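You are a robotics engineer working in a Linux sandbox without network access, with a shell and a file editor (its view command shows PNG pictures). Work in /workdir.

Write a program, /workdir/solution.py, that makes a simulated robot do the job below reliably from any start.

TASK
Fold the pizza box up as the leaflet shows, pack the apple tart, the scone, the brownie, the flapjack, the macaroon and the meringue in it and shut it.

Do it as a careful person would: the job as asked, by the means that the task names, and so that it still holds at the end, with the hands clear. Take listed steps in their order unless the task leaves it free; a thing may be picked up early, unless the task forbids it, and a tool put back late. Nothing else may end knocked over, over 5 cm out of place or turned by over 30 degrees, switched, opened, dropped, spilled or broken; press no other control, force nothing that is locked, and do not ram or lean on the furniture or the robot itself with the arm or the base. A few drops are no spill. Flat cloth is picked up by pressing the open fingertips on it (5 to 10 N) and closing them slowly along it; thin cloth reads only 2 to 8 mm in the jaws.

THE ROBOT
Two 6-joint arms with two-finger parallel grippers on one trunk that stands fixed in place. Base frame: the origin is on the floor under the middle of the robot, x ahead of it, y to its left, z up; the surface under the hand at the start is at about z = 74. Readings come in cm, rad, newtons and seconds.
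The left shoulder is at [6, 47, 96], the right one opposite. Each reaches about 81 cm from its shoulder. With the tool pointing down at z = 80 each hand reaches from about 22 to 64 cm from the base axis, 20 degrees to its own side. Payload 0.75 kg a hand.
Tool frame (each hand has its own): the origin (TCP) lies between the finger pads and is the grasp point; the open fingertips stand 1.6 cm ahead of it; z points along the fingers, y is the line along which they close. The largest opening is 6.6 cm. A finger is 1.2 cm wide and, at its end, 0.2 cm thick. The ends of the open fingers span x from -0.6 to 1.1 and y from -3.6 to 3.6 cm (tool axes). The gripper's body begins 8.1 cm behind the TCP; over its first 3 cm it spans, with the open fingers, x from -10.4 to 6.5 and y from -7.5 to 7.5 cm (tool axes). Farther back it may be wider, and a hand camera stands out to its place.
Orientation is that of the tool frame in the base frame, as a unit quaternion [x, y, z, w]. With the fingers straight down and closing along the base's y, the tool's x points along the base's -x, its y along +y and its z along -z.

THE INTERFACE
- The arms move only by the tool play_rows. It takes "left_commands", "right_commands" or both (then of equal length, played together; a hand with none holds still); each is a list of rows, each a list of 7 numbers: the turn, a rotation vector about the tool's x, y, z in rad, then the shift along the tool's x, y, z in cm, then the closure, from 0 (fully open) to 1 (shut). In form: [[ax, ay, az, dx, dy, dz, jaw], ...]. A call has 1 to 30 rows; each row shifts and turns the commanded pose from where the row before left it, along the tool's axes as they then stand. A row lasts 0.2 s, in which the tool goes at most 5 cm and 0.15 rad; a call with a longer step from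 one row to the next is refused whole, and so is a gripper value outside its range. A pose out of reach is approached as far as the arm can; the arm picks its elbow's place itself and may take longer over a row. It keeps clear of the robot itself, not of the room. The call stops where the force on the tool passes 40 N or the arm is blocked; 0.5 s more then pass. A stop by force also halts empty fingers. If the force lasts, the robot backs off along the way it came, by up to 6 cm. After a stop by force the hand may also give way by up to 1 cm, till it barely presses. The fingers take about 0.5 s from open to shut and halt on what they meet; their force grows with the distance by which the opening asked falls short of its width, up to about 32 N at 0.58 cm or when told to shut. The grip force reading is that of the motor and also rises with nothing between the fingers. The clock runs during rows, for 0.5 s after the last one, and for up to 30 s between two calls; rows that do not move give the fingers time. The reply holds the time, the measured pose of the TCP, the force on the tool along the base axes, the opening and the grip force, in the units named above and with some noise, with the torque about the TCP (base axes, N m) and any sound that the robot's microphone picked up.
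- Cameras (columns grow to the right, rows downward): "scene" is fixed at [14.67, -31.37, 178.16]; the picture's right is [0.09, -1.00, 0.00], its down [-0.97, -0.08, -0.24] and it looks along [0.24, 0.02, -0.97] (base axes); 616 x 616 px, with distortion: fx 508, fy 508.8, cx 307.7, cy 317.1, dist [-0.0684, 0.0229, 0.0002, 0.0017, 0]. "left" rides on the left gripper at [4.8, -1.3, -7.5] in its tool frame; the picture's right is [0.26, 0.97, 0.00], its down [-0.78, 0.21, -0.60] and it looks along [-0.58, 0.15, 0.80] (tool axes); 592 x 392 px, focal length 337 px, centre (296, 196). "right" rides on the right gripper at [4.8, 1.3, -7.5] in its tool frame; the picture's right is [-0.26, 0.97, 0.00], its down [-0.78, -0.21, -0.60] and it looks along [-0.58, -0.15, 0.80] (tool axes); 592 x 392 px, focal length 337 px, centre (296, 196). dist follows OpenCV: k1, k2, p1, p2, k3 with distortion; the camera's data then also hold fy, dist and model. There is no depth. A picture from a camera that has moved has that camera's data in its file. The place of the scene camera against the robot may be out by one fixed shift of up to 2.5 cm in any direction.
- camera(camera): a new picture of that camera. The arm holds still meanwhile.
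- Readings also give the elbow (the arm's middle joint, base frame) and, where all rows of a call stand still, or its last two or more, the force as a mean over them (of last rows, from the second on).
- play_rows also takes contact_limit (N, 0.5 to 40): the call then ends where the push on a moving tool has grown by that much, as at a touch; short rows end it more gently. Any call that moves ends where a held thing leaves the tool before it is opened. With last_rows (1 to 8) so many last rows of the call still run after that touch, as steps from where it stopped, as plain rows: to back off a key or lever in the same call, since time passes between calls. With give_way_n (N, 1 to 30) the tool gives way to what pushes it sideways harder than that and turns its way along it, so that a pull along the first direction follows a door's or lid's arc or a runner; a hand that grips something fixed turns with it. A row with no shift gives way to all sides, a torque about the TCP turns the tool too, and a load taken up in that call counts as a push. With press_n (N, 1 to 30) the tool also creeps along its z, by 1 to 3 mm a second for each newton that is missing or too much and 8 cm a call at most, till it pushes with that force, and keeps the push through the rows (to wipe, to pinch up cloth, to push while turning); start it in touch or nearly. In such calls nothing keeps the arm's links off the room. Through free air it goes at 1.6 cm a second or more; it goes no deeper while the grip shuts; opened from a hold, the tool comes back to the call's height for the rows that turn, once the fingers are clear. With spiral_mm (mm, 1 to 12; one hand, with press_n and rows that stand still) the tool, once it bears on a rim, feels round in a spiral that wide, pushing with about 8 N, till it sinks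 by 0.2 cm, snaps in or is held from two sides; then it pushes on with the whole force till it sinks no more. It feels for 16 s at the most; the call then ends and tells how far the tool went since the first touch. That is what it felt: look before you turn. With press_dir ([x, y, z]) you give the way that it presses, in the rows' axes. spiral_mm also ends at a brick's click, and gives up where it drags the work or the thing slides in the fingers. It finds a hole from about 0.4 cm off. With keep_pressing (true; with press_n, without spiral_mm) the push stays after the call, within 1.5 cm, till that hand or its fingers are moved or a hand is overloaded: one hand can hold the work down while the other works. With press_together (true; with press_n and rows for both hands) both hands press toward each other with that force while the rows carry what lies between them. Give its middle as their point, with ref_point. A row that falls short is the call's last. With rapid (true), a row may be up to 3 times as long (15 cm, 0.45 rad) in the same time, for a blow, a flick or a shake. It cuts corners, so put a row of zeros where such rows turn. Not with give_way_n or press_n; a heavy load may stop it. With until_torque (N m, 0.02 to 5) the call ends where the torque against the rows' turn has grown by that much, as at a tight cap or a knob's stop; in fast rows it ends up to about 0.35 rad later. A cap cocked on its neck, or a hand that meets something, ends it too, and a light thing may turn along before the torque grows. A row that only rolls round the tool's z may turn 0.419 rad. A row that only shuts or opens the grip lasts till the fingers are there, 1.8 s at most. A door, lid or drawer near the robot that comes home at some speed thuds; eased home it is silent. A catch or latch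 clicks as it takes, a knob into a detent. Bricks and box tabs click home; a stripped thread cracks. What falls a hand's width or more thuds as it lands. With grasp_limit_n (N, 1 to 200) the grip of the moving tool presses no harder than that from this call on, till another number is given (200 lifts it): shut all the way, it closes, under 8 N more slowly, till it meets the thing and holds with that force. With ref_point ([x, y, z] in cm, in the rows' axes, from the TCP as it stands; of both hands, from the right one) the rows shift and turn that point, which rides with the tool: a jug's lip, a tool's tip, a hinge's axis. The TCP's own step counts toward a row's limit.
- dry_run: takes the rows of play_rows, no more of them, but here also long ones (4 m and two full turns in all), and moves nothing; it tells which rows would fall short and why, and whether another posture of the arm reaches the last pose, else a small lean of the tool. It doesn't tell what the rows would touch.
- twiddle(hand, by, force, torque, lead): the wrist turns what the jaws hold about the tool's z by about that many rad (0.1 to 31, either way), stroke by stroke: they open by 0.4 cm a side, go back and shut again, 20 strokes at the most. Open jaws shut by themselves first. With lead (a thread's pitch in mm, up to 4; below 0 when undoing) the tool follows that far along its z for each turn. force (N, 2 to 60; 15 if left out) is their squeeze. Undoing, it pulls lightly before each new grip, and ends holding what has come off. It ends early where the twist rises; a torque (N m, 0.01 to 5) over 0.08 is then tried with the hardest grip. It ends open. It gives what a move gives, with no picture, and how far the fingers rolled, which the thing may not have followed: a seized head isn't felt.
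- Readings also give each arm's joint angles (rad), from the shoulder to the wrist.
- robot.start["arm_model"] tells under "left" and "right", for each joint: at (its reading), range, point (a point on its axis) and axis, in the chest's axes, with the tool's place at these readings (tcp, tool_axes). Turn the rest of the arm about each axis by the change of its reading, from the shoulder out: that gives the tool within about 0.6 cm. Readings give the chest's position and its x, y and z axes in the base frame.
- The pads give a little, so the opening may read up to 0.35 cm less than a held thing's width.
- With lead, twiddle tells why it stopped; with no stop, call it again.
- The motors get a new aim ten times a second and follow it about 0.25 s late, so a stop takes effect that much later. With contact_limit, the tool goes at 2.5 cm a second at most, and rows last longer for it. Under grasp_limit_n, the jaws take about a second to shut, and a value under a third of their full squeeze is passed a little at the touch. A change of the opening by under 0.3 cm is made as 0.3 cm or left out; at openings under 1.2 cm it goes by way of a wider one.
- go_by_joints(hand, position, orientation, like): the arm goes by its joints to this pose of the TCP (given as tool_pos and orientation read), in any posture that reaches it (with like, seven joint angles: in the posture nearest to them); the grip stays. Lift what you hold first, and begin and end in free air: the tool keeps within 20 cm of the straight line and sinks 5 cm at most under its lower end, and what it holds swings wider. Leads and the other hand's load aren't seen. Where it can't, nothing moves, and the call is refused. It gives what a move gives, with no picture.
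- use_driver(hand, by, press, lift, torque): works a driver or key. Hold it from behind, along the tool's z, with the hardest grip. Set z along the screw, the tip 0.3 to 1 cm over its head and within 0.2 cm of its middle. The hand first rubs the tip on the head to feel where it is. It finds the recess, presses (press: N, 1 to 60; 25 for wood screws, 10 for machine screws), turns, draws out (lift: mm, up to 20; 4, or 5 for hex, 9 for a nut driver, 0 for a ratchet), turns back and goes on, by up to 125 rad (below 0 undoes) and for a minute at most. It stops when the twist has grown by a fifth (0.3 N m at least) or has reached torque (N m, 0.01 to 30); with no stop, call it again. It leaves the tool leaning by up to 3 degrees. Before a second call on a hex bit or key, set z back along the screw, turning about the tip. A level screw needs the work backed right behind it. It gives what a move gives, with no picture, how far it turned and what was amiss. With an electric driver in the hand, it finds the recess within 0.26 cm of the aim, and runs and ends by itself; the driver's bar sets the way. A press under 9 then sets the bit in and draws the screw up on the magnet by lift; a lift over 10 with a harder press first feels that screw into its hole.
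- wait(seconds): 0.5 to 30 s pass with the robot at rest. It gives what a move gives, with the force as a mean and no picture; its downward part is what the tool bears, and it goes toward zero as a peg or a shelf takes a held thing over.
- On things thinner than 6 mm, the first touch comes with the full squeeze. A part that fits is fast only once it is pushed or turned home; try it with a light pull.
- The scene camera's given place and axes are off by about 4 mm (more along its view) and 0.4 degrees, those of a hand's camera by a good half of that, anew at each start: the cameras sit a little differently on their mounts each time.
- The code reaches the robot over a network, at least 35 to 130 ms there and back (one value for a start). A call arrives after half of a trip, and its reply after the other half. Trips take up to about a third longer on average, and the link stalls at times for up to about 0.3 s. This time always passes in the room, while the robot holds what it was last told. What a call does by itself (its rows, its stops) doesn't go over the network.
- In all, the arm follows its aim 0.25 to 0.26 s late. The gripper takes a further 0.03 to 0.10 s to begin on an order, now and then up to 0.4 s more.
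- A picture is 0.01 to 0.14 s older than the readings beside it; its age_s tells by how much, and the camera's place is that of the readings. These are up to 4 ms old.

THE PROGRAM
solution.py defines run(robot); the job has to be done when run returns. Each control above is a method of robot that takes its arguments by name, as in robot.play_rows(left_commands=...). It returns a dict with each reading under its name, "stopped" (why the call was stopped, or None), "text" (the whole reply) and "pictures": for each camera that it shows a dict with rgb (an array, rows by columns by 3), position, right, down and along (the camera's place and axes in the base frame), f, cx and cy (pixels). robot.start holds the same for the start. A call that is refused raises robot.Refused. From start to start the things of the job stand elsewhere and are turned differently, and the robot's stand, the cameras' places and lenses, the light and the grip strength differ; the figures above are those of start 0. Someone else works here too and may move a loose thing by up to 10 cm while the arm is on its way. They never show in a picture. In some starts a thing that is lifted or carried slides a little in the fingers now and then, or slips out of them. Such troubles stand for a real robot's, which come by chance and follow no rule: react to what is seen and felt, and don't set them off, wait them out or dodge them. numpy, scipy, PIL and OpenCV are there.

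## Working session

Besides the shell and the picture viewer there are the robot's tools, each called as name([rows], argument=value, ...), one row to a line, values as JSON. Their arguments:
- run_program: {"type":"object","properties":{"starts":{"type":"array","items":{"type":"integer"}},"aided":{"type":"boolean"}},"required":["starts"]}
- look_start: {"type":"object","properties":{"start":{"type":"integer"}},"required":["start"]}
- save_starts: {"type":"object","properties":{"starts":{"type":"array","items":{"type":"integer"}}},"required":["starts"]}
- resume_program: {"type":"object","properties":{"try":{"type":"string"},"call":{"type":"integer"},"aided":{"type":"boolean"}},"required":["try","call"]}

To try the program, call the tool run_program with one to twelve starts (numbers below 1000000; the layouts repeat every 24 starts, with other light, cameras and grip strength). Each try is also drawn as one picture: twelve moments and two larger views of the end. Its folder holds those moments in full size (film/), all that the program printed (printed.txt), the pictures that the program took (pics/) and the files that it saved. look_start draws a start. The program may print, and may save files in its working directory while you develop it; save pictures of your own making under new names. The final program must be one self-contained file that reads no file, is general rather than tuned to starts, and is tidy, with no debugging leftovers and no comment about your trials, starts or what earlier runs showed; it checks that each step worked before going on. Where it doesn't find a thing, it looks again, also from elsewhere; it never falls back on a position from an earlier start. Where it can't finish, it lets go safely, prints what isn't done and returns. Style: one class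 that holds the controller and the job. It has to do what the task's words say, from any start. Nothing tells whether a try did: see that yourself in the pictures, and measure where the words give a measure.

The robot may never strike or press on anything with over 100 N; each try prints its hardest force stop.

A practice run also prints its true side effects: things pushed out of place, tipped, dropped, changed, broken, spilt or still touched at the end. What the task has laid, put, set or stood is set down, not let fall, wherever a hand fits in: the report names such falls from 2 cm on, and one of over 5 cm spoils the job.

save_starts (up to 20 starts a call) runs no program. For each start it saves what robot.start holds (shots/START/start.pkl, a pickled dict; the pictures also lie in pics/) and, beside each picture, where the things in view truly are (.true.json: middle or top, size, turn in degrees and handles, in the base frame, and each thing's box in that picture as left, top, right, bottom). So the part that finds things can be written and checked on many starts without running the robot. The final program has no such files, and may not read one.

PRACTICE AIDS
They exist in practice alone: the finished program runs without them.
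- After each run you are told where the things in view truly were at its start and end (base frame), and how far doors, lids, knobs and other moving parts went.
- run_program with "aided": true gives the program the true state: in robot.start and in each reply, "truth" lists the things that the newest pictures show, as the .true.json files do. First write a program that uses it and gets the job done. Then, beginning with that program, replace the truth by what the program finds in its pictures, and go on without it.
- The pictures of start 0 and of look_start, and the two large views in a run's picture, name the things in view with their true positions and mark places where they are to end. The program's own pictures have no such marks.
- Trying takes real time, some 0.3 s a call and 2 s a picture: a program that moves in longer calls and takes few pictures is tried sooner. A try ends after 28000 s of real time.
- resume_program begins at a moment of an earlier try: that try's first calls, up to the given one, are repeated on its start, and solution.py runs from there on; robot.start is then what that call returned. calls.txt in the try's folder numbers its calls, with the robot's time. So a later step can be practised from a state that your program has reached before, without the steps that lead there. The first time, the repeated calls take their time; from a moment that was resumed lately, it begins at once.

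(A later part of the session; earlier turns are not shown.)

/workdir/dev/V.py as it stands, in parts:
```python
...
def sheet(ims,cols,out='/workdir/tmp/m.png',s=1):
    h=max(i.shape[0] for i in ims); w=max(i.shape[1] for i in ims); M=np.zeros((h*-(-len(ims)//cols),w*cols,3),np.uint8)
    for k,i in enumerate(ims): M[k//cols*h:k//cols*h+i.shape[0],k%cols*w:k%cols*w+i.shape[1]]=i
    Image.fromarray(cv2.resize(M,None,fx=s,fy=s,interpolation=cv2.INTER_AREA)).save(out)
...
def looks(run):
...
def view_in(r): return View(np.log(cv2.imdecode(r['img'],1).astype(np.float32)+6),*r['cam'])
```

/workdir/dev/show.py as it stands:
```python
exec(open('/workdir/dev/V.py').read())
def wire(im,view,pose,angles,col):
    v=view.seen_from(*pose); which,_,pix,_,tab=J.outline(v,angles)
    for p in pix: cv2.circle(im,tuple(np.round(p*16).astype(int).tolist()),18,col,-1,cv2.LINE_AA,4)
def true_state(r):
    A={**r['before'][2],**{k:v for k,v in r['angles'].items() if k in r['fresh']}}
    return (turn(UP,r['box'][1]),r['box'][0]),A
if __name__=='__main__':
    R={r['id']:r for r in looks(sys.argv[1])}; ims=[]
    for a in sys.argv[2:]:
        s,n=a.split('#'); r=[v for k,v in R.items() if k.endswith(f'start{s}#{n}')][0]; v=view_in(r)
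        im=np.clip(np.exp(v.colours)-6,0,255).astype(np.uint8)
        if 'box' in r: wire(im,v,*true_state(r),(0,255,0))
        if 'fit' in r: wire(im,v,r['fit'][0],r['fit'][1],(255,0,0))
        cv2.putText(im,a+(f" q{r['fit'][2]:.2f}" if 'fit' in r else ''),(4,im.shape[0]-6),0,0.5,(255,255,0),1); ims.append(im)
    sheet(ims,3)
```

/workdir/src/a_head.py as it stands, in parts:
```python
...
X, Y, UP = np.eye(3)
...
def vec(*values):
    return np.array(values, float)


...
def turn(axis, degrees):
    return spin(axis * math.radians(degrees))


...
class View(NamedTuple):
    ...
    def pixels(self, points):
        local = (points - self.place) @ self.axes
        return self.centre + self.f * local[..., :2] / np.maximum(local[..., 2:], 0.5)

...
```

```bash
cd /workdir; for f in runs/093*/log.txt; do echo "== $f"; grep -B2 "CHEAT" $f | grep -v "^--$" | grep "LOOK\|SCENE" | sed 's/^[0-9]* //; s/ Fw=[0-9-]* Lid=[0-9-]* *$//; s/  */ /g; s/\[ /[/' | awk '/SCENE/{s=$0; next} {print $0 "   <" s; s=""}' | cut -c1-150; done
```

```text
== runs/093_start60/log.txt
LOOK14 q 0.54 err [0.02 0.08] 0.3 Ls=95/94   <SCENE13 a0 q 0.70 n 167 err [-0.09 -0.03] 0.3
LOOK25 q 0.66 err [0.07 0.06] -0.2 Rs=102/68   <SCENE24 a0 q 0.82 n 246 err [-0.03 0.03] 0.0
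== runs/093_start61/log.txt
LOOK12 q 0.36 err [-0.12 0.17] -0.8 Rs=100/86   <SCENE11 a0 q 0.94 n 288 err [-0.02 -0.03] -0.6
LOOK23 q 0.83 err [-0.3 0.15] -0.0 Ls=14/22   <SCENE22 a0 q 0.88 n 222 err [-0.15 0.02] -0.3
LOOK51 q 0.65 err [0.53 0.44] -1.0 Fw=31/20 Iw=25/40   <SCENE50 a0 q 0.68 n 177 err [-0.04 0.03] -0.5
LOOK54 q 0.46 err [1.31 0.04] -1.7 Fw=54/52 Iw=20/32   <SCENE53 a1 q 0.44 n 126 err [0.96 0.19] -2.5
LOOK57 q 0.48 err [1.2 0.14] -1.4 Fw=54/52   <SCENE56 a1 q 0.46 n 114 err [0.91 0.14] -2.5
LOOK122 q 0.41 err [0. 0.12] -0.6    <SCENE121 a0 q 0.63 n 192 err [0.18 0.2 ] -0.3
LOOK126 q 0.39 err [-0.09 0.04] -0.5 Lid=91/94   <SCENE125 a0 q 0.68 n 173 err [0.27 0.19] -0.8
== runs/093_start62/log.txt
LOOK21 q 0.78 err [-0.06 -0. ] -0.5 Rs=100/93   <SCENE20 a0 q 0.94 n 264 err [-0.05 -0.04] -0.2
LOOK59 q 0.50 err [0.91 0.42] -0.6 Fw=33/23 Iw=30/35   <SCENE58 a0 q 0.72 n 147 err [0.86 0.05] -1.8
LOOK61 q 0.60 err [1.07 -0.03] -0.8 Fw=42/44 Iw=39/35   <SCENE60 a0 q 0.68 n 143 err [1. 0.09] -2.2
LOOK63 q 0.57 err [1.02 -0.39] -0.6 Fw=42/49   <SCENE62 a0 q 0.66 n 132 err [0.99 0.05] -2.1
LOOK67 q 0.77 err [-0.09 0.07] -0.1 Rs=100/90   <SCENE66 a0 q 0.88 n 280 err [0.03 -0.05] -0.1
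LOOK77 q 0.73 err [-0.16 -0.03] -0.3 Lbe=90/-20 Ls=91/89   <SCENE76 a2 q 0.96 n 328 err [0.05 -0.09] -0.1
== runs/093_start63/log.txt
LOOK14 q 0.54 err [0.13 0.14] -0.1 Ls=95/94   <SCENE13 a0 q 0.78 n 161 err [-0. 0.01] 0.0
LOOK27 q 0.40 err [0.08 -0.01] 0.2 Rs=98/93   <SCENE26 a0 q 0.84 n 244 err [0.01 0.06] 0.2
LOOK58 q 0.69 err [0.48 -0.82] -0.0 Rs=86/92   <SCENE57 a0 q 0.90 n 342 err [0.16 0.15] -0.1
LOOK73 q 0.47 err [0.11 -0.78] 0.4 Rs=84/85   <SCENE72 a0 q 0.92 n 358 err [-0.05 0.14] 0.3
LOOK88 q 0.49 err [0.27 -0.55] 0.4 Rs=80/83   <SCENE87 a0 q 0.92 n 363 err [0.05 0.12] 0.1
LOOK160 q 0.44 err [-0.05 0.46] 0.2 Lid=95/94   <SCENE159 a0 q 0.76 n 131 err [0. 0.25] 0.3
== runs/093_start64/log.txt
LOOK12 q 0.40 err [-0.11 -0.04] 0.1 Rs=100/86   <SCENE11 a0 q 0.95 n 272 err [-0.03 -0.05] 0.3
LOOK29 q 0.35 err [0. 0.02] 0.3 Ls=100/94   <SCENE28 a0 q 0.83 n 187 err [0.05 -0.09] 0.3
LOOK53 q 0.47 err [1.07 0.14] -0.6 Fw=41/36 Iw=40/35   <SCENE52 a0 q 0.61 n 124 err [1.15 -0. ] -2.0
LOOK55 q 0.51 err [0.96 0.02] -0.5 Fw=47/45   <SCENE54 a0 q 0.60 n 119 err [1.05 -0.04] -1.7
LOOK61 q 0.81 err [0.49 -0.42] 0.0 Rs=87/92   <SCENE60 a0 q 0.85 n 328 err [0.22 -0.25] -0.1
LOOK65 q 0.89 err [0.01 -0.54] 0.1 Fw=45/50   <SCENE64 a0 q 0.80 n 169 err [0.44 -0.1 ] -0.5
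LOOK74 q 0.45 err [-0.13 -0.04] 0.5 Rs=100/90   <SCENE73 a0 q 0.85 n 323 err [-0.01 -0.04] 0.5
LOOK90 q 0.90 err [0.21 -0.12] 0.4 Rw=103/70   <SCENE89 a0 q 0.93 n 292 err [0.08 -0.07] 0.4
LOOK148 q 0.41 err [-0.32 0.38] 0.2 Lid=96/94   <SCENE147 a0 q 0.73 n 133 err [-0.07 0.07] -0.3
== runs/093_start65/log.txt
LOOK14 q 0.82 err [0. 0.04] -0.1 Rs=102/82   <SCENE13 a0 q 0.93 n 255 err [0.07 0.01] -0.1
LOOK16 q 0.82 err [0.07 0.06] -0.2 Rs=99/89   <SCENE15 a0 q 0.94 n 270 err [0.04 0.02] -0.1
LOOK19 q 0.37 err [0.06 0.13] -0.2 Rs=99/89   <SCENE18 a0 q 0.93 n 277 err [0.05 0.03] -0.1
LOOK55 q 0.42 err [0.44 0.49] -1.1 Iw=41/55   <SCENE54 a0 q 0.66 n 178 err [0.72 0.18] -1.3
LOOK59 q 0.29 err [0.47 0.51] -1.4 Iw=44/66   <SCENE58 a0 q 0.66 n 167 err [0.77 0.1 ] -1.4
LOOK62 q 0.44 err [-0.21 0.14] 0.7 Fw=20/22 Iw=44/66   <SCENE61 a1 q 0.54 n 213 err [-0.89 0.15] 1.8
LOOK65 q 0.25 err [-1.45 0.28] 1.1 Fw=30/34 Iw=48/55   <SCENE64 a1 q 0.49 n 188 err [-1.02 0.17] 2.0
LOOK68 q 0.36 err [-1.47 -0.22] 1.2 Fw=43/53 Iw=34/53   <SCENE67 a1 q 0.50 n 180 err [-1.02 0.12] 2.1
LOOK94 q 0.92 err [-0.1 0.05] -0.2 Rw=103/69   <SCENE93 a0 q 0.90 n 353 err [0.1 0.18] -0.2
LOOK106 q 0.46 err [0.05 0.14] -0.2 Lw=102/91   <SCENE105 a0 q 0.85 n 276 err [0.1 0.18] -0.2
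LOOK144 q 0.40 err [0.09 0.49] 0.1 Lid=96/94   <SCENE143 a0 q 0.72 n 139 err [0.1 0.03] 0.1
== runs/093_start66/log.txt
LOOK12 q 0.32 err [0.11 0.08] -0.5 Rs=98/91   <SCENE11 a0 q 0.80 n 174 err [-0. -0.01] -0.4
LOOK15 q 0.76 err [0.02 0.08] -0.6 Rs=99/92   <SCENE14 a0 q 0.94 n 226 err [-0.05 -0. ] -0.4
LOOK47 q 0.66 err [-0.01 0.14] -0.7 Fw=24/19 Iw=39/44   <SCENE46 a0 q 0.83 n 114 err [-0.05 0.02] -0.6
LOOK55 q 0.78 err [-0.15 0.07] -0.3 Rs=99/91   <SCENE54 a0 q 0.86 n 238 err [-0.14 -0.02] -0.2
LOOK120 q 0.37 err [0.11 0.48] -0.2 Lid=95/94   <SCENE119 a1 q 0.46 n 123 err [0.27 0.37] -0.2
== runs/093_start67/log.txt
LOOK14 q 0.40 err [-0.03 0.16] -0.7 Rs=99/87   <SCENE13 a0 q 0.90 n 276 err [-0.01 0.04] -0.5
LOOK19 q 0.43 err [-0.11 0.22] -0.5 Rs=99/96   <SCENE18 a0 q 0.90 n 277 err [-0.03 0.1 ] -0.5
LOOK61 q 0.76 err [-0.2 0.25] -0.4 Rs=100/92   <SCENE60 a0 q 0.83 n 246 err [-0.12 0.06] -0.4
LOOK131 q 0.47 err [0.15 1.24] -0.9 Lid=89/94   <SCENE130 a0 q 0.60 n 112 err [0.25 0.68] -0.4
LOOK134 q 0.50 err [0.08 1.26] -0.6 Lid=88/94   <SCENE133 a0 q 0.61 n 117 err [0.21 0.69] -0.6
LOOK137 q 0.51 err [0.09 1.25] -0.9 Lid=87/94   <SCENE136 a0 q 0.75 n 114 err [0.24 0.7 ] -0.4
LOOK140 q 0.50 err [0.09 1.27] -0.7 Lid=86/94   <SCENE139 a0 q 0.78 n 117 err [0.23 0.66] -0.5
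LOOK143 q 0.50 err [0.07 1.28] -0.8 Lid=86/94   <SCENE142 a0 q 0.78 n 116 err [0.22 0.68] -0.9
LOOK146 q 0.51 err [0.08 1.24] -0.6 Lid=86/94   <SCENE145 a0 q 0.77 n 116 err [0.21 0.65] -0.7
== runs/093_start68/log.txt
LOOK27 q 0.64 err [-0.07 0.03] 0.1 Rs=100/92   <SCENE26 a0 q 0.86 n 173 err [-0.04 0.16] 0.4
LOOK47 q 0.74 err [-0.34 0.33] 0.1 Fw=29/21 Iw=28/34   <SCENE46 a0 q 0.86 n 214 err [0. 0.15] 0.3
LOOK80 q 0.56 err [0.16 0.01] 0.2 Lw=104/94   <SCENE79 a0 q 0.93 n 268 err [-0.02 0.13] 0.5
LOOK120 q 0.09 err [2.92 -7.64] -8.1 Lid=87/54   <SCENE119 a1 q 0.43 n 76 err [2.04 -7.54] -8.5
== runs/093_start69/log.txt
LOOK49 q 0.79 err [0.06 0.03] -0.3 Fw=12/5 Iw=43/51   <SCENE48 a0 q 0.78 n 192 err [-0.01 0.04] -0.2
LOOK53 q 0.87 err [0.07 0.08] -0.5 Fw=50/48 Iw=27/40   <SCENE52 a0 q 0.62 n 156 err [0.15 0.03] -0.5
LOOK61 q 0.34 err [0.18 -0.32] -0.1 Rs=97/92   <SCENE60 a0 q 0.86 n 322 err [0.02 0.05] -0.1
LOOK76 q 0.52 err [0.2 -0.27] -0.4 Rs=91/92   <SCENE75 a0 q 0.85 n 320 err [0.01 -0.01] -0.2
LOOK91 q 0.10 err [0.14 -0.78] 0.2 Rs=97/90   <SCENE90 a0 q 0.85 n 319 err [0.01 0.02] -0.2
LOOK106 q 0.59 err [0.22 -0.83] -0.1 Rs=87/88   <SCENE105 a0 q 0.87 n 324 err [0.01 -0.01] -0.2
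LOOK121 q 0.61 err [0.19 -0.7 ] 0.2 Rs=85/86   <SCENE120 a0 q 0.83 n 323 err [0. 0.07] -0.0
== runs/093_start70/log.txt
LOOK12 q 0.81 err [0.03 -0.04] 0.3 Rs=103/84   <SCENE11 a0 q 0.87 n 265 err [0.02 0.07] 0.5
LOOK57 q 0.44 err [-0.04 -0.13] 0.8 Rs=100/90   <SCENE56 a0 q 0.82 n 261 err [-0.19 0.07] 1.3
LOOK63 q 0.88 err [0.14 -0.02] 0.7 Rbe=81/91 Rs=92/92   <SCENE62 a0 q 0.84 n 254 err [-0.15 0.04] 1.2
LOOK87 q 0.67 err [0.52 -0.05] 1.1    <SCENE86 a0 q 0.86 n 236 err [-0.08 0.09] 1.0
LOOK89 q 0.75 err [0.59 -0.01] 0.9 Fl=25/29   <SCENE88 a0 q 0.89 n 302 err [-0.06 0.1 ] 0.8
LOOK91 q 0.83 err [0.57 0.05] 0.9 Fl=42/43   <SCENE90 a0 q 0.88 n 304 err [-0.03 0.12] 0.7
LOOK128 q 0.61 err [-0.27 0.49] 0.9 Lid=97/94   <SCENE127 a0 q 0.73 n 127 err [-0.28 0.17] 1.2
== runs/093_start71/log.txt
LOOK27 q 0.42 err [-0.07 -0.01] -0.4 Rs=98/92   <SCENE26 a0 q 0.78 n 184 err [-0.13 -0.01] -0.1
LOOK56 q 0.41 err [0.1 -0.33] -0.3 Rs=89/92   <SCENE55 a0 q 0.89 n 240 err [-0.04 0.09] -0.2
LOOK129 q 0.50 err [0.2 0.08] -0.6 Rs=91/92   <SCENE128 a0 q 0.80 n 279 err [0.05 0.15] -0.6
LOOK138 q 0.53 err [0.24 -0.33] -0.5 Lid=46/54   <SCENE137 a1 q 0.51 n 212 err [0.06 0.05] -0.5
LOOK142 q 0.33 err [0.76 -6.68] 179.5 Lid=61/50   <SCENE141 a0 q 0.56 n 152 err [0.23 -0.97] 179.4
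```

```bash
cd /workdir; python3 dev/show.py 093 60#25 61#12 65#14 64#90 68#27 69#91 61#54 64#53 65#65
```

```text
(no output)
```

View /workdir/tmp/m.png

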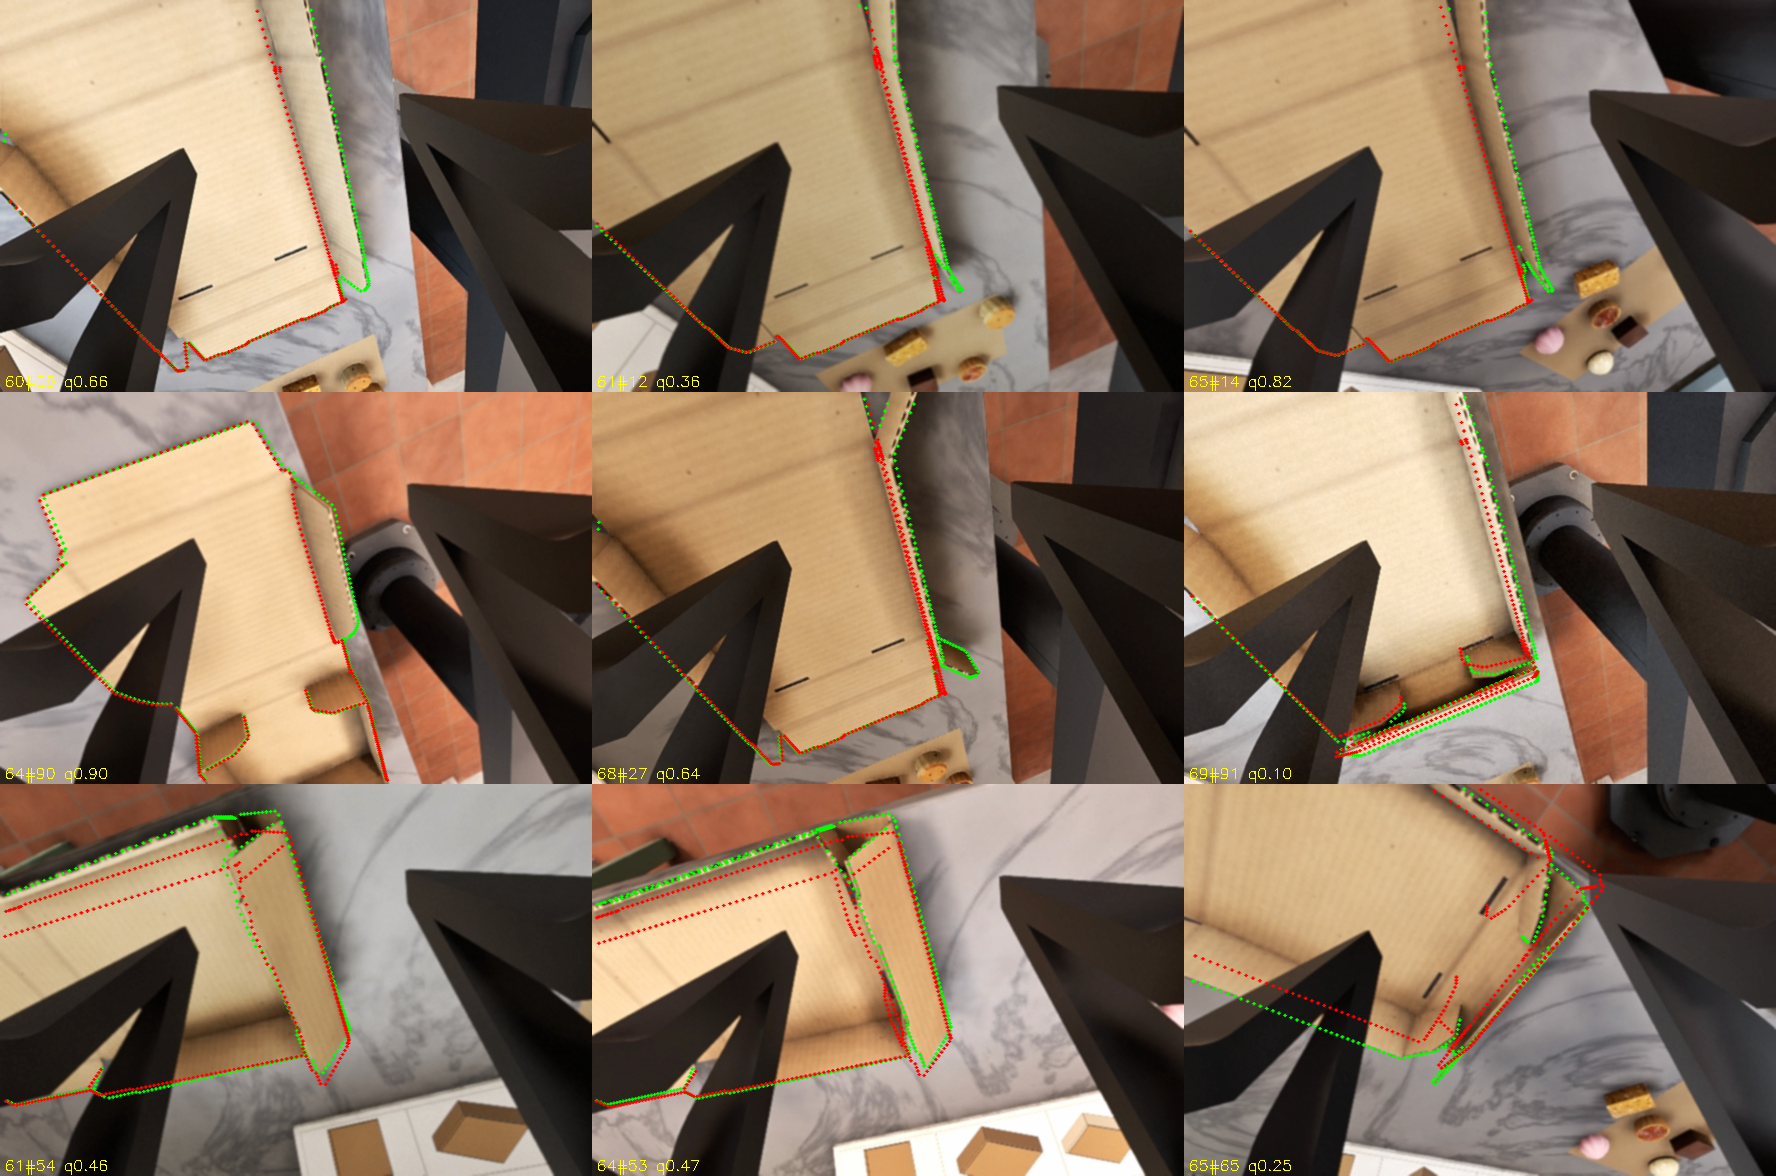

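```bash
cd /workdir; cat > dev/shows.py <<'E'
exec(open('/workdir/dev/show.py').read().split("if __name__")[0])
R={r['id']:r for r in looks(sys.argv[1])}; ims=[]
for a in sys.argv[2:]:
    s,n=a.split('#'); r=[v for k,v in R.items() if k.endswith(f'start{s}#{n}')][0]; v=view_in(r)
    c=v.pixels(r.get('box',r['before'])[0]+turn(UP,r.get('box',r['before'])[1])@vec(0,9,0)); o=np.clip(c-(170,120),0,616-np.array((340,240))).astype(int); S=1.75
    im=cv2.resize(np.clip(np.exp(v.colours)-6,0,255).astype(np.uint8)[o[1]:o[1]+240,o[0]:o[0]+340],None,fx=S,fy=S,interpolation=cv2.INTER_CUBIC)
    v2=View(np.zeros(im.shape),v.place,v.axes,v.f*S,(v.centre-o+.5)*S-.5)
    if 'box' in r: wire(im,v2,*true_state(r),(0,255,0))
    if 'fit' in r: wire(im,v2,r['fit'][0],r['fit'][1],(255,0,0))
    cv2.putText(im,a+(f" q{r['fit'][2]:.2f}" if 'fit' in r else ''),(4,im.shape[0]-6),0,0.5,(255,255,0),1); ims.append(im)
sheet(ims,3)
E
python3 dev/shows.py 093 61#53 64#52 65#64 67#130 68#119 71#141; grep -n "SCENE7[0-9]\|LOOK7[0-9]" -A1 runs/093_start62/log.txt | cut -c1-170 | head -50
```

```text
429:674 SCENE70 a0 q 0.87 n 276 err [ 0.03 -0.03] -0.3 Fw=90 Lid=0 
430:678 LOOK71 q 0.75 err [-0.14  0.13] -0.6 Rbe=82/86 Rs=91/92
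431:679 SCENE72 a0 q 0.86 n 176 err [-0.09 -0.02] -0.1 Fw=90 Lid=0 
432:682 LOOK73 q 0.88 err [-0.13 -0.11] -0.3 Lbe=-30/-29 Ls=90/90
433--- swing_ear left back ear 158 t=1039
--
446:696 SCENE74 a0 q 0.05 n 20 err [-21.17  14.83] 131.9 Fw=90 Lid=0 REJECTED
447:698 SCENE75 a1 q 0.30 n 92 err [-19.22  16.74] -179.2 Fw=90 Lid=0 REJECTED
448:699 SCENE76 a2 q 0.96 n 328 err [ 0.05 -0.09] -0.1 Fw=90 Lid=0 
449:702 LOOK77 q 0.73 err [-0.16 -0.03] -0.3 Lbe=90/-20 Ls=91/89
450-   CHEAT left back ear 90 -> -20
--
464:718 SCENE78 a1 q 0.22 n 86 err [25.72 -0.98] -176.1 Fw=90 Lid=0 REJECTED
465:719 SCENE79 a2 q 0.50 n 238 err [ 0.73 -0.05] -0.2 Fw=90 Lid=0 
466--- slide_box right side 42 -44 180 t=1120
```

View /workdir/tmp/m.png

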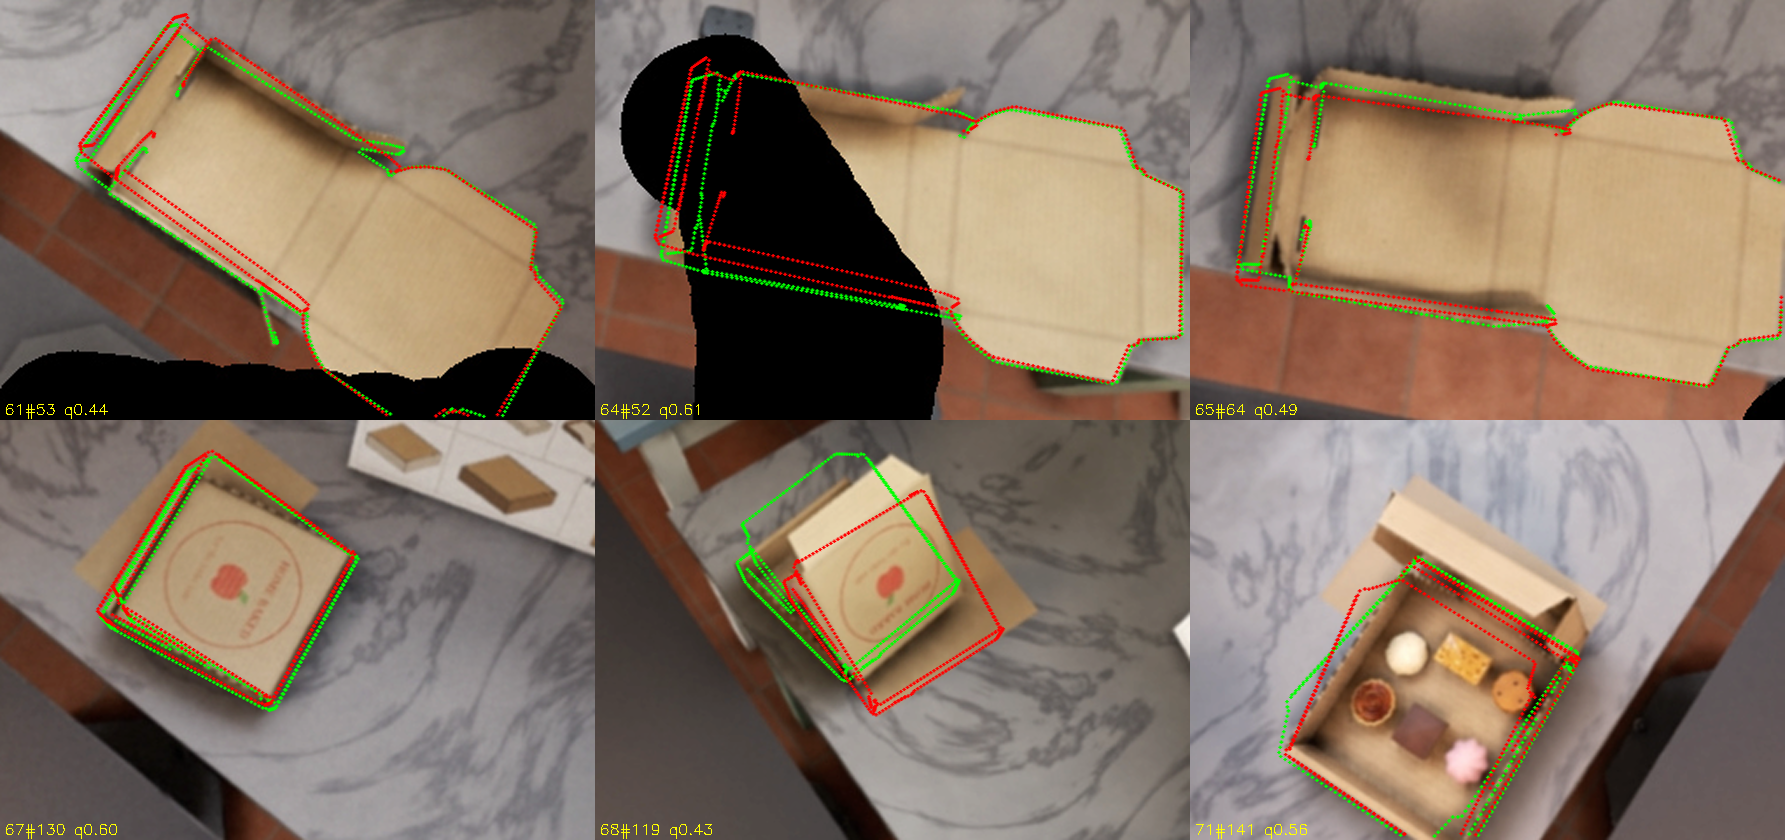

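```bash
cd /workdir; sed -n '405,480p' runs/093_start62/log.txt | cut -c1-190
```

```text
== mark lock_front at call 645, t=966.6
646 SCENE65 a1 q 0.83 n 399 err [-0.29 -0.02] 0.5 Fw=90 Lid=0 
-- slide_box right side 42 -44 180 t=967
648 astride: op 4.15/0 F[0 1 0] M[0.1 0. 0. ] [2.4 4.1 2.8][-1.7 4. 2.8] box 39.3,-52.8,184.0 Fw=90 Rfe=90 Wt=79 Rs=90 Iw=100 Ls=90 Rbe=-38
649 gripped: op 0.19/26 F[0 0 2] M[0. 0. -0.] [0.2 4.1 2.8][-0. 4.1 2.8] box 39.1,-52.8,184.2 Fw=90 Rfe=90 Wt=79 Rs=90 Iw=100 Ls=90 Rbe=-38
650 carried: op 0.19/26 F[2 -1 -3] M[0. 0. -0.] [0.1 4. 2.9][-0.1 4. 2.9] box 42.1,-44.1,180.4 Fw=90 Rfe=90 Wt=79 Rs=90 Iw=100 Ls=90 Rbe=-38
652 SCENE66 a0 q 0.88 n 280 err [ 0.03 -0.05] -0.1 Fw=90 Lid=0 
655 LOOK67 q 0.77 err [-0.09  0.07] -0.1 Rs=100/90
   CHEAT right side 100 -> 90
656 SCENE68 a0 q 0.82 n 202 err [ 0.02 -0.05] -0.1 Fw=90 Lid=0 
660 LOOK69 q 0.80 err [-0.13  0.1 ] -0.2 Rbe=-39/-38 Rs=89/90
-- swing_ear right back ear 158 t=996
662 astride: op 3.00/0 F[1 0 2] M[0.1 0. -0. ] [4.3 2.4 3. ][1.9 4.3 3.1] box 42.1,-44.2,180.0 Rfe=90 Rs=90 Iw=100 Rbe=-38 Lbe=-29
663 gripped: op 0.19/26 F[0 0 1] M[0. -0. 0.] [3. 3.5 2.9][2.9 3.6 2.9] box 41.9,-44.0,179.9 Rfe=90 Rs=90 Ls=90 Rbe=-39 Lbe=-29
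664 ear -39 2.92: op 0.19/26 F[0 -1 10] M[0.2 -0.2 -0. ] [3. 3.5 2.9][2.9 3.6 2.9] box 41.9,-44.0,179.9 Rfe=90 Rs=90 Ls=90 Rbe=-39 Lbe=-29
665 ear 4 2.76: op 0.19/26 F[-1 0 3] M[-0. -0.1 -0. ] [-0.1 4.7 2.9][-0.3 4.7 2.9] box 41.7,-43.9,180.5 z74.3 t1 Rs=90 Ls=90 Rbe=3 Lbe=-29
666 ear 47 2.69: op 0.20/26 F[0 0 6] M[0. -0. -0.] [-3.1 3.4 2.8][-3.3 3.3 2.8] box 41.5,-43.8,181.0 z74.5 t2 Rs=91 Ls=90 Bw=2 Rbe=45 Lbe=-29
667 ear 90 2.67: op 0.20/26 F[2 0 8] M[0.1 0.1 -0.1] [-4.7 0.3 2.8][-4.7 0.1 2.8] box 41.5,-43.8,181.1 Rfe=90 Rs=92 Ls=90 Rbe=87 Lbe=-29
668 ear 124 2.56: op 0.20/26 F[0 2 4] M[0.1 -0. -0.1] [-4.1 -2.3 2.8][-4. -2.4 2.8] box 41.2,-43.8,181.6 Rfe=90 Wt=79 Rs=92 Iw=100 Ls=90 Rbe=121 Lbe=-29
669 ear 158 2.56: op 0.22/25 F[-1 2 9] M[-0. 0.1 -0.2] [-2.2 -4.1 2.8][-2. -4.2 2.8] box 41.2,-43.9,181.9 Fw=90 Rfe=90 Wt=79 Rs=92 Iw=100 Ls=90 Rbe=154
670 ear 158 2.60: op 0.22/26 F[0 2 10] M[-0. 0.3 -0.1] [-2.2 -4.2 2.8][-2. -4.3 2.8] box 41.2,-43.9,181.9 Fw=90 Rfe=90 Wt=79 Rs=92 Iw=100 Ls=90 Rbe=155
671 ear 126 2.77: op 0.20/26 F[-4 3 16] M[0.1 -0.1 -0.1] [-4. -2.4 2.7][-3.9 -2.6 2.7] box 41.2,-43.9,181.8 Rfe=90 Wt=79 Rs=92 Iw=100 Ls=90 Rbe=123 Lbe=-29
672 ear 94 2.76: op 0.19/26 F[-3 0 8] M[0. -0.2 -0. ] [-4.7 -0. 2.7][-4.7 -0.2 2.7] box 41.2,-43.9,181.8 Rfe=90 Rs=92 Ls=90 Rbe=92 Lbe=-29
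673 off: op 2.50/0 F[1 0 -3] M[-0. -0.1 -0. ] [-4.9 1.2 6.7][-4.9 -1.3 6.7] box 41.2,-43.9,181.8 Wt=79 Rs=92 Ls=90 Rbe=86 Lbe=-29
674 SCENE70 a0 q 0.87 n 276 err [ 0.03 -0.03] -0.3 Fw=90 Lid=0 
678 LOOK71 q 0.75 err [-0.14  0.13] -0.6 Rbe=82/86 Rs=91/92
679 SCENE72 a0 q 0.86 n 176 err [-0.09 -0.02] -0.1 Fw=90 Lid=0 
682 LOOK73 q 0.88 err [-0.13 -0.11] -0.3 Lbe=-30/-29 Ls=90/90
-- swing_ear left back ear 158 t=1039
684 astride: op 3.00/0 F[0 0 3] M[0. 0.1 0. ] [-3.2 2.7 3. ][-0.6 4.1 3. ] box 41.2,-43.9,181.8 Rs=92 Iw=100 Ls=90 Rbe=86 Lbe=-29
685 gripped: op 0.19/26 F[-2 1 2] M[0. -0.1 0. ] [-1.9 3.4 2.9][-1.8 3.5 2.9] box 41.2,-43.8,181.8 Rs=92 Iw=100 Ls=90 Rbe=86 Lbe=-30
686 ear -30 2.92: op 0.20/26 F[2 0 10] M[0.2 0. 0. ] [-1.9 3.5 2.8][-1.7 3.6 2.8] box 41.2,-43.9,181.8 z74.4 t2 Rs=92 Iw=100 Ls=90 Bw=2 Rbe=86 Lbe=-29
687 ear 11 2.77: op 0.19/26 F[4 -2 3] M[0.2 0.1 0. ] [-0.1 4.1 2.7][0. 4.1 2.7] box 43.3,-41.8,169.1 z74.6 t2 Rs=92 Ls=90 Bw=2 Rbe=86
688 ear 52 2.67: op 0.19/26 F[4 -2 5] M[0.1 0. 0. ] [-0.3 4.1 2.6][-0.1 4.1 2.6] box 52.9,-39.8,127.8 z74.7 t3 Rs=92 Ls=90 Bw=3 Rbe=86 Lbe=-2
689 ear 93 2.56: op 0.20/26 F[4 -2 5] M[0. 0. 0.2] [-0.3 4.2 2.5][-0.1 4.2 2.5] box 61.1,-44.1,88.9 z74.9 t4 Rs=92 Ls=90 Bw=4 Rbe=86 Lbe=-2
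690 ear 125 2.65: op 0.22/26 F[-7 -2 13] M[-0. 0.1 0.2] [-0.4 4.2 2.4][-0.2 4.2 2.4] box 64.6,-51.7,55.6 z75.1 t5 Rs=92 Ls=90 Bw=5 Rbe=85 Lbe=-3
691 ear 158 2.78: op 0.20/26 F[-9 -1 14] M[-0.2 0. 0.1] [-0.3 4.2 2.4][-0.1 4.2 2.4] box 63.3,-60.2,21.2 z75.1 t5 Rs=92 Ls=91 Bw=5 Rbe=85 Lbe=-3
692 ear 158 2.75: op 0.20/26 F[-4 -2 8] M[0. 0.1 0.1] [-0.3 4.2 2.4][-0.1 4.2 2.4] box 63.3,-60.2,21.1 z75.1 t5 Rs=92 Ls=91 Bw=5 Rbe=85 Lbe=-3
693 ear 126 2.62: op 0.19/26 F[2 1 4] M[-0. -0.1 0. ] [-2. 3.7 2.4][-1.8 3.8 2.4] box 64.5,-56.7,30.0 z75.3 t5 Rs=92 Iw=100 Ls=90 Bw=5 Rbe=85 Lbe=-26
694 ear 94 2.49: op 0.19/26 F[0 0 4] M[0.1 -0.1 0. ] [-3.3 2.7 2.4][-3.1 2.8 2.4] box 64.9,-54.4,39.8 z75.3 t5 Rs=92 Iw=100 Ls=90 Bw=4 Rbe=85 Lbe=-48
695 off: op 2.50/0 F[0 0 -3] M[0. -0.1 -0. ] [-3.3 2. 6.3][-1.6 3.8 6.3] box 64.7,-54.9,41.4 Wt=79 Rs=92 Ls=89 Rbe=85 Lbe=-20
696 SCENE74 a0 q 0.05 n 20 err [-21.17  14.83] 131.9 Fw=90 Lid=0 REJECTED
698 SCENE75 a1 q 0.30 n 92 err [-19.22  16.74] -179.2 Fw=90 Lid=0 REJECTED
699 SCENE76 a2 q 0.96 n 328 err [ 0.05 -0.09] -0.1 Fw=90 Lid=0 
702 LOOK77 q 0.73 err [-0.16 -0.03] -0.3 Lbe=90/-20 Ls=91/89
   CHEAT left back ear 90 -> -20
-- swing_ear left back ear 161 t=1078
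705 astride: op 2.96/0 F[1 0 1] M[0. 0.1 0. ] [-0.4 4.8 3. ][-3.1 3.7 3. ] box 64.7,-54.9,41.4 Rs=92 Ls=89 Rbe=85 Lbe=-20
706 gripped: op 0.19/26 F[1 0 2] M[-0. 0. 0.] [-1.6 4.3 2.9][-1.7 4.3 2.9] box 64.7,-54.9,41.4 Rs=92 Ls=89 Rbe=85 Lbe=-20
707 ear -20 2.90: op 0.19/26 F[0 0 9] M[-0.1 -0.1 0. ] [-1.6 4.5 2.7][-1.8 4.4 2.7] box 64.7,-54.9,41.5 z74.7 t3 Rs=92 Ls=89 Bw=3 Rbe=85 Lbe=-21
708 ear 19 2.83: op 0.20/26 F[-4 1 6] M[-0.1 -0.2 0. ] [-0.1 4.8 2.6][-0.3 4.8 2.7] box 63.5,-59.6,21.4 z74.7 t3 Rs=92 Ls=90 Bw=3 Rbe=85 Lbe=-2
709 ear 58 2.76: op 0.20/26 F[-4 1 6] M[-0.2 -0. 0.2] [-0.1 4.8 2.6][-0.3 4.8 2.6] box 57.1,-66.3,342.9 z74.9 t4 Rs=92 Ls=90 Bw=4 Rbe=85 Lbe=-3
710 ear 98 2.75: op 0.20/26 F[-9 2 8] M[0.1 -0.1 0.1] [-0.1 4.8 2.5][-0.3 4.7 2.5] box 47.4,-66.6,302.8 z75.2 t6 Rs=92 Ls=91 Bw=5 Rbe=85 Lbe=-3
711 ear 129 2.71: op 0.20/26 F[-3 3 8] M[0.2 0.1 0. ] [-0. 4.8 2.5][-0.2 4.8 2.5] box 40.9,-62.2,271.0 z75.2 t6 Rs=92 Ls=91 Bw=5 Rbe=85 Lbe=-3
712 ear 161 2.59: op 0.20/26 F[5 0 4] M[0.2 0.1 0. ] [0.1 4.8 2.5][-0.1 4.8 2.5] box 37.2,-55.8,238.5 z75.1 t5 Rs=92 Ls=91 Bw=5 Rbe=85 Lbe=-3
713 ear 161 2.50: op 0.20/26 F[-1 2 6] M[0.2 -0.1 -0. ] [0. 4.8 2.5][-0.2 4.8 2.5] box 37.1,-55.6,237.5 z75.1 t5 Rs=92 Ls=91 Bw=5 Rbe=85 Lbe=-3
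714 ear 128 2.58: op 0.19/26 F[2 -4 12] M[-0. 0.3 -0. ] [-1. 4.6 2.5][-1.2 4.6 2.5] box 38.5,-62.4,257.0 z75.4 t5 Ls=90 Bw=5 Rbe=85 Lbe=-14
715 ear 96 2.48: op 0.20/26 F[5 -3 5] M[-0.2 0.1 0. ] [-3.4 3.3 2.5][-3.5 3.2 2.5] box 38.9,-62.8,258.5 z75.3 t5 Rs=92 Iw=100 Ls=90 Bw=4 Rbe=85 Lbe=-47
716 off: op 2.50/0 F[0 -1 -3] M[0. -0.1 -0. ] [-2.4 5.2 6.3][-4.2 3.4 6.3] box 38.7,-61.9,260.7 Rs=92 Ls=90 Rbe=85 Lbe=-20
718 SCENE78 a1 q 0.22 n 86 err [25.72 -0.98] -176.1 Fw=90 Lid=0 REJECTED
719 SCENE79 a2 q 0.50 n 238 err [ 0.73 -0.05] -0.2 Fw=90 Lid=0 
-- slide_box right side 42 -44 180 t=1120
721 astride: op 4.20/0 F[1 0 2] M[0.1 0.1 0. ] [-2.3 4.7 2.8][1.9 4.7 2.8] box 38.7,-61.9,260.6 Fw=90 Rfe=90 Wt=79 Rs=92 Iw=100 Ls=90 Rbe=85
722 gripped: op 0.19/26 F[1 0 1] M[-0.1 -0. 0. ] [-0. 4.6 2.8][0.1 4.6 2.8] box 38.8,-61.6,260.5 Fw=90 Rfe=90 Wt=79 Rs=92 Iw=100 Ls=90 Rbe=85
  [723] !! right hand out of reach, approached as far as the arm can: row 11 (row 11: joint 6 at its end (1 is at the shoulder); short by 0.8 cm and 0.035 rad)
723 carried: op 0.19/26 F[4 -2 -2] M[-0. 0.3 0.1] [-0.1 4.7 2.8][0.1 4.7 2.8] box 39.9,-52.6,252.7 Fw=90 Rfe=90 Wt=79 Rs=92 Iw=100 Ls=90 Rbe=85
725 SCENE80 a0 q 0.93 n 295 err [-0.15 -0.03] 0.0 Fw=90 Lid=0 
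729 LOOK81 q 0.92 err [-0.17 -0.07] -0.2 Rs=93/92
-- slide_box right side 42 -44 180 t=1145
  [732] !! right hand out of reach, approached as far as the arm can: row 3 (row 3: joint 6 at its end (1 is at the shoulder); short by 1.1 cm and 0.035 rad)
732 gripped: op 4.20/0 F[0 0 2] M[0.1 0.1 0. ] [-1.9 3.7 3.8][2.3 3.8 3.9] box 40.0,-52.6,252.7 Fw=90 Rfe=90 Wt=79 Rs=92 Iw=100 Ls=90 Rbe=85
732 carried: op 4.20/0 F[0 0 2] M[0.1 0.1 0. ] [-1.9 3.7 3.8][2.3 3.8 3.9] box 40.0,-52.6,252.7 Fw=90 Rfe=90 Wt=79 Rs=92 Iw=100 Ls=90 Rbe=85
734 SCENE82 a0 q 0.93 n 298 err [-0.14 -0.04] 0.0 Fw=90 Lid=0 
738 LOOK83 q 0.91 err [-0.2  -0.07] -0.3 Rs=92/92
-- slide_box right side 42 -44 180 t=1168
741 astride: op 4.20/0 F[1 0 1] M[0.1 0.1 -0. ] [-1.8 3.7 2.7][2.4 3.8 2.8] box 40.0,-52.6,252.7 Fw=90 Rfe=90 Wt=79 Rs=92 Iw=100 Ls=90 Rbe=85
```

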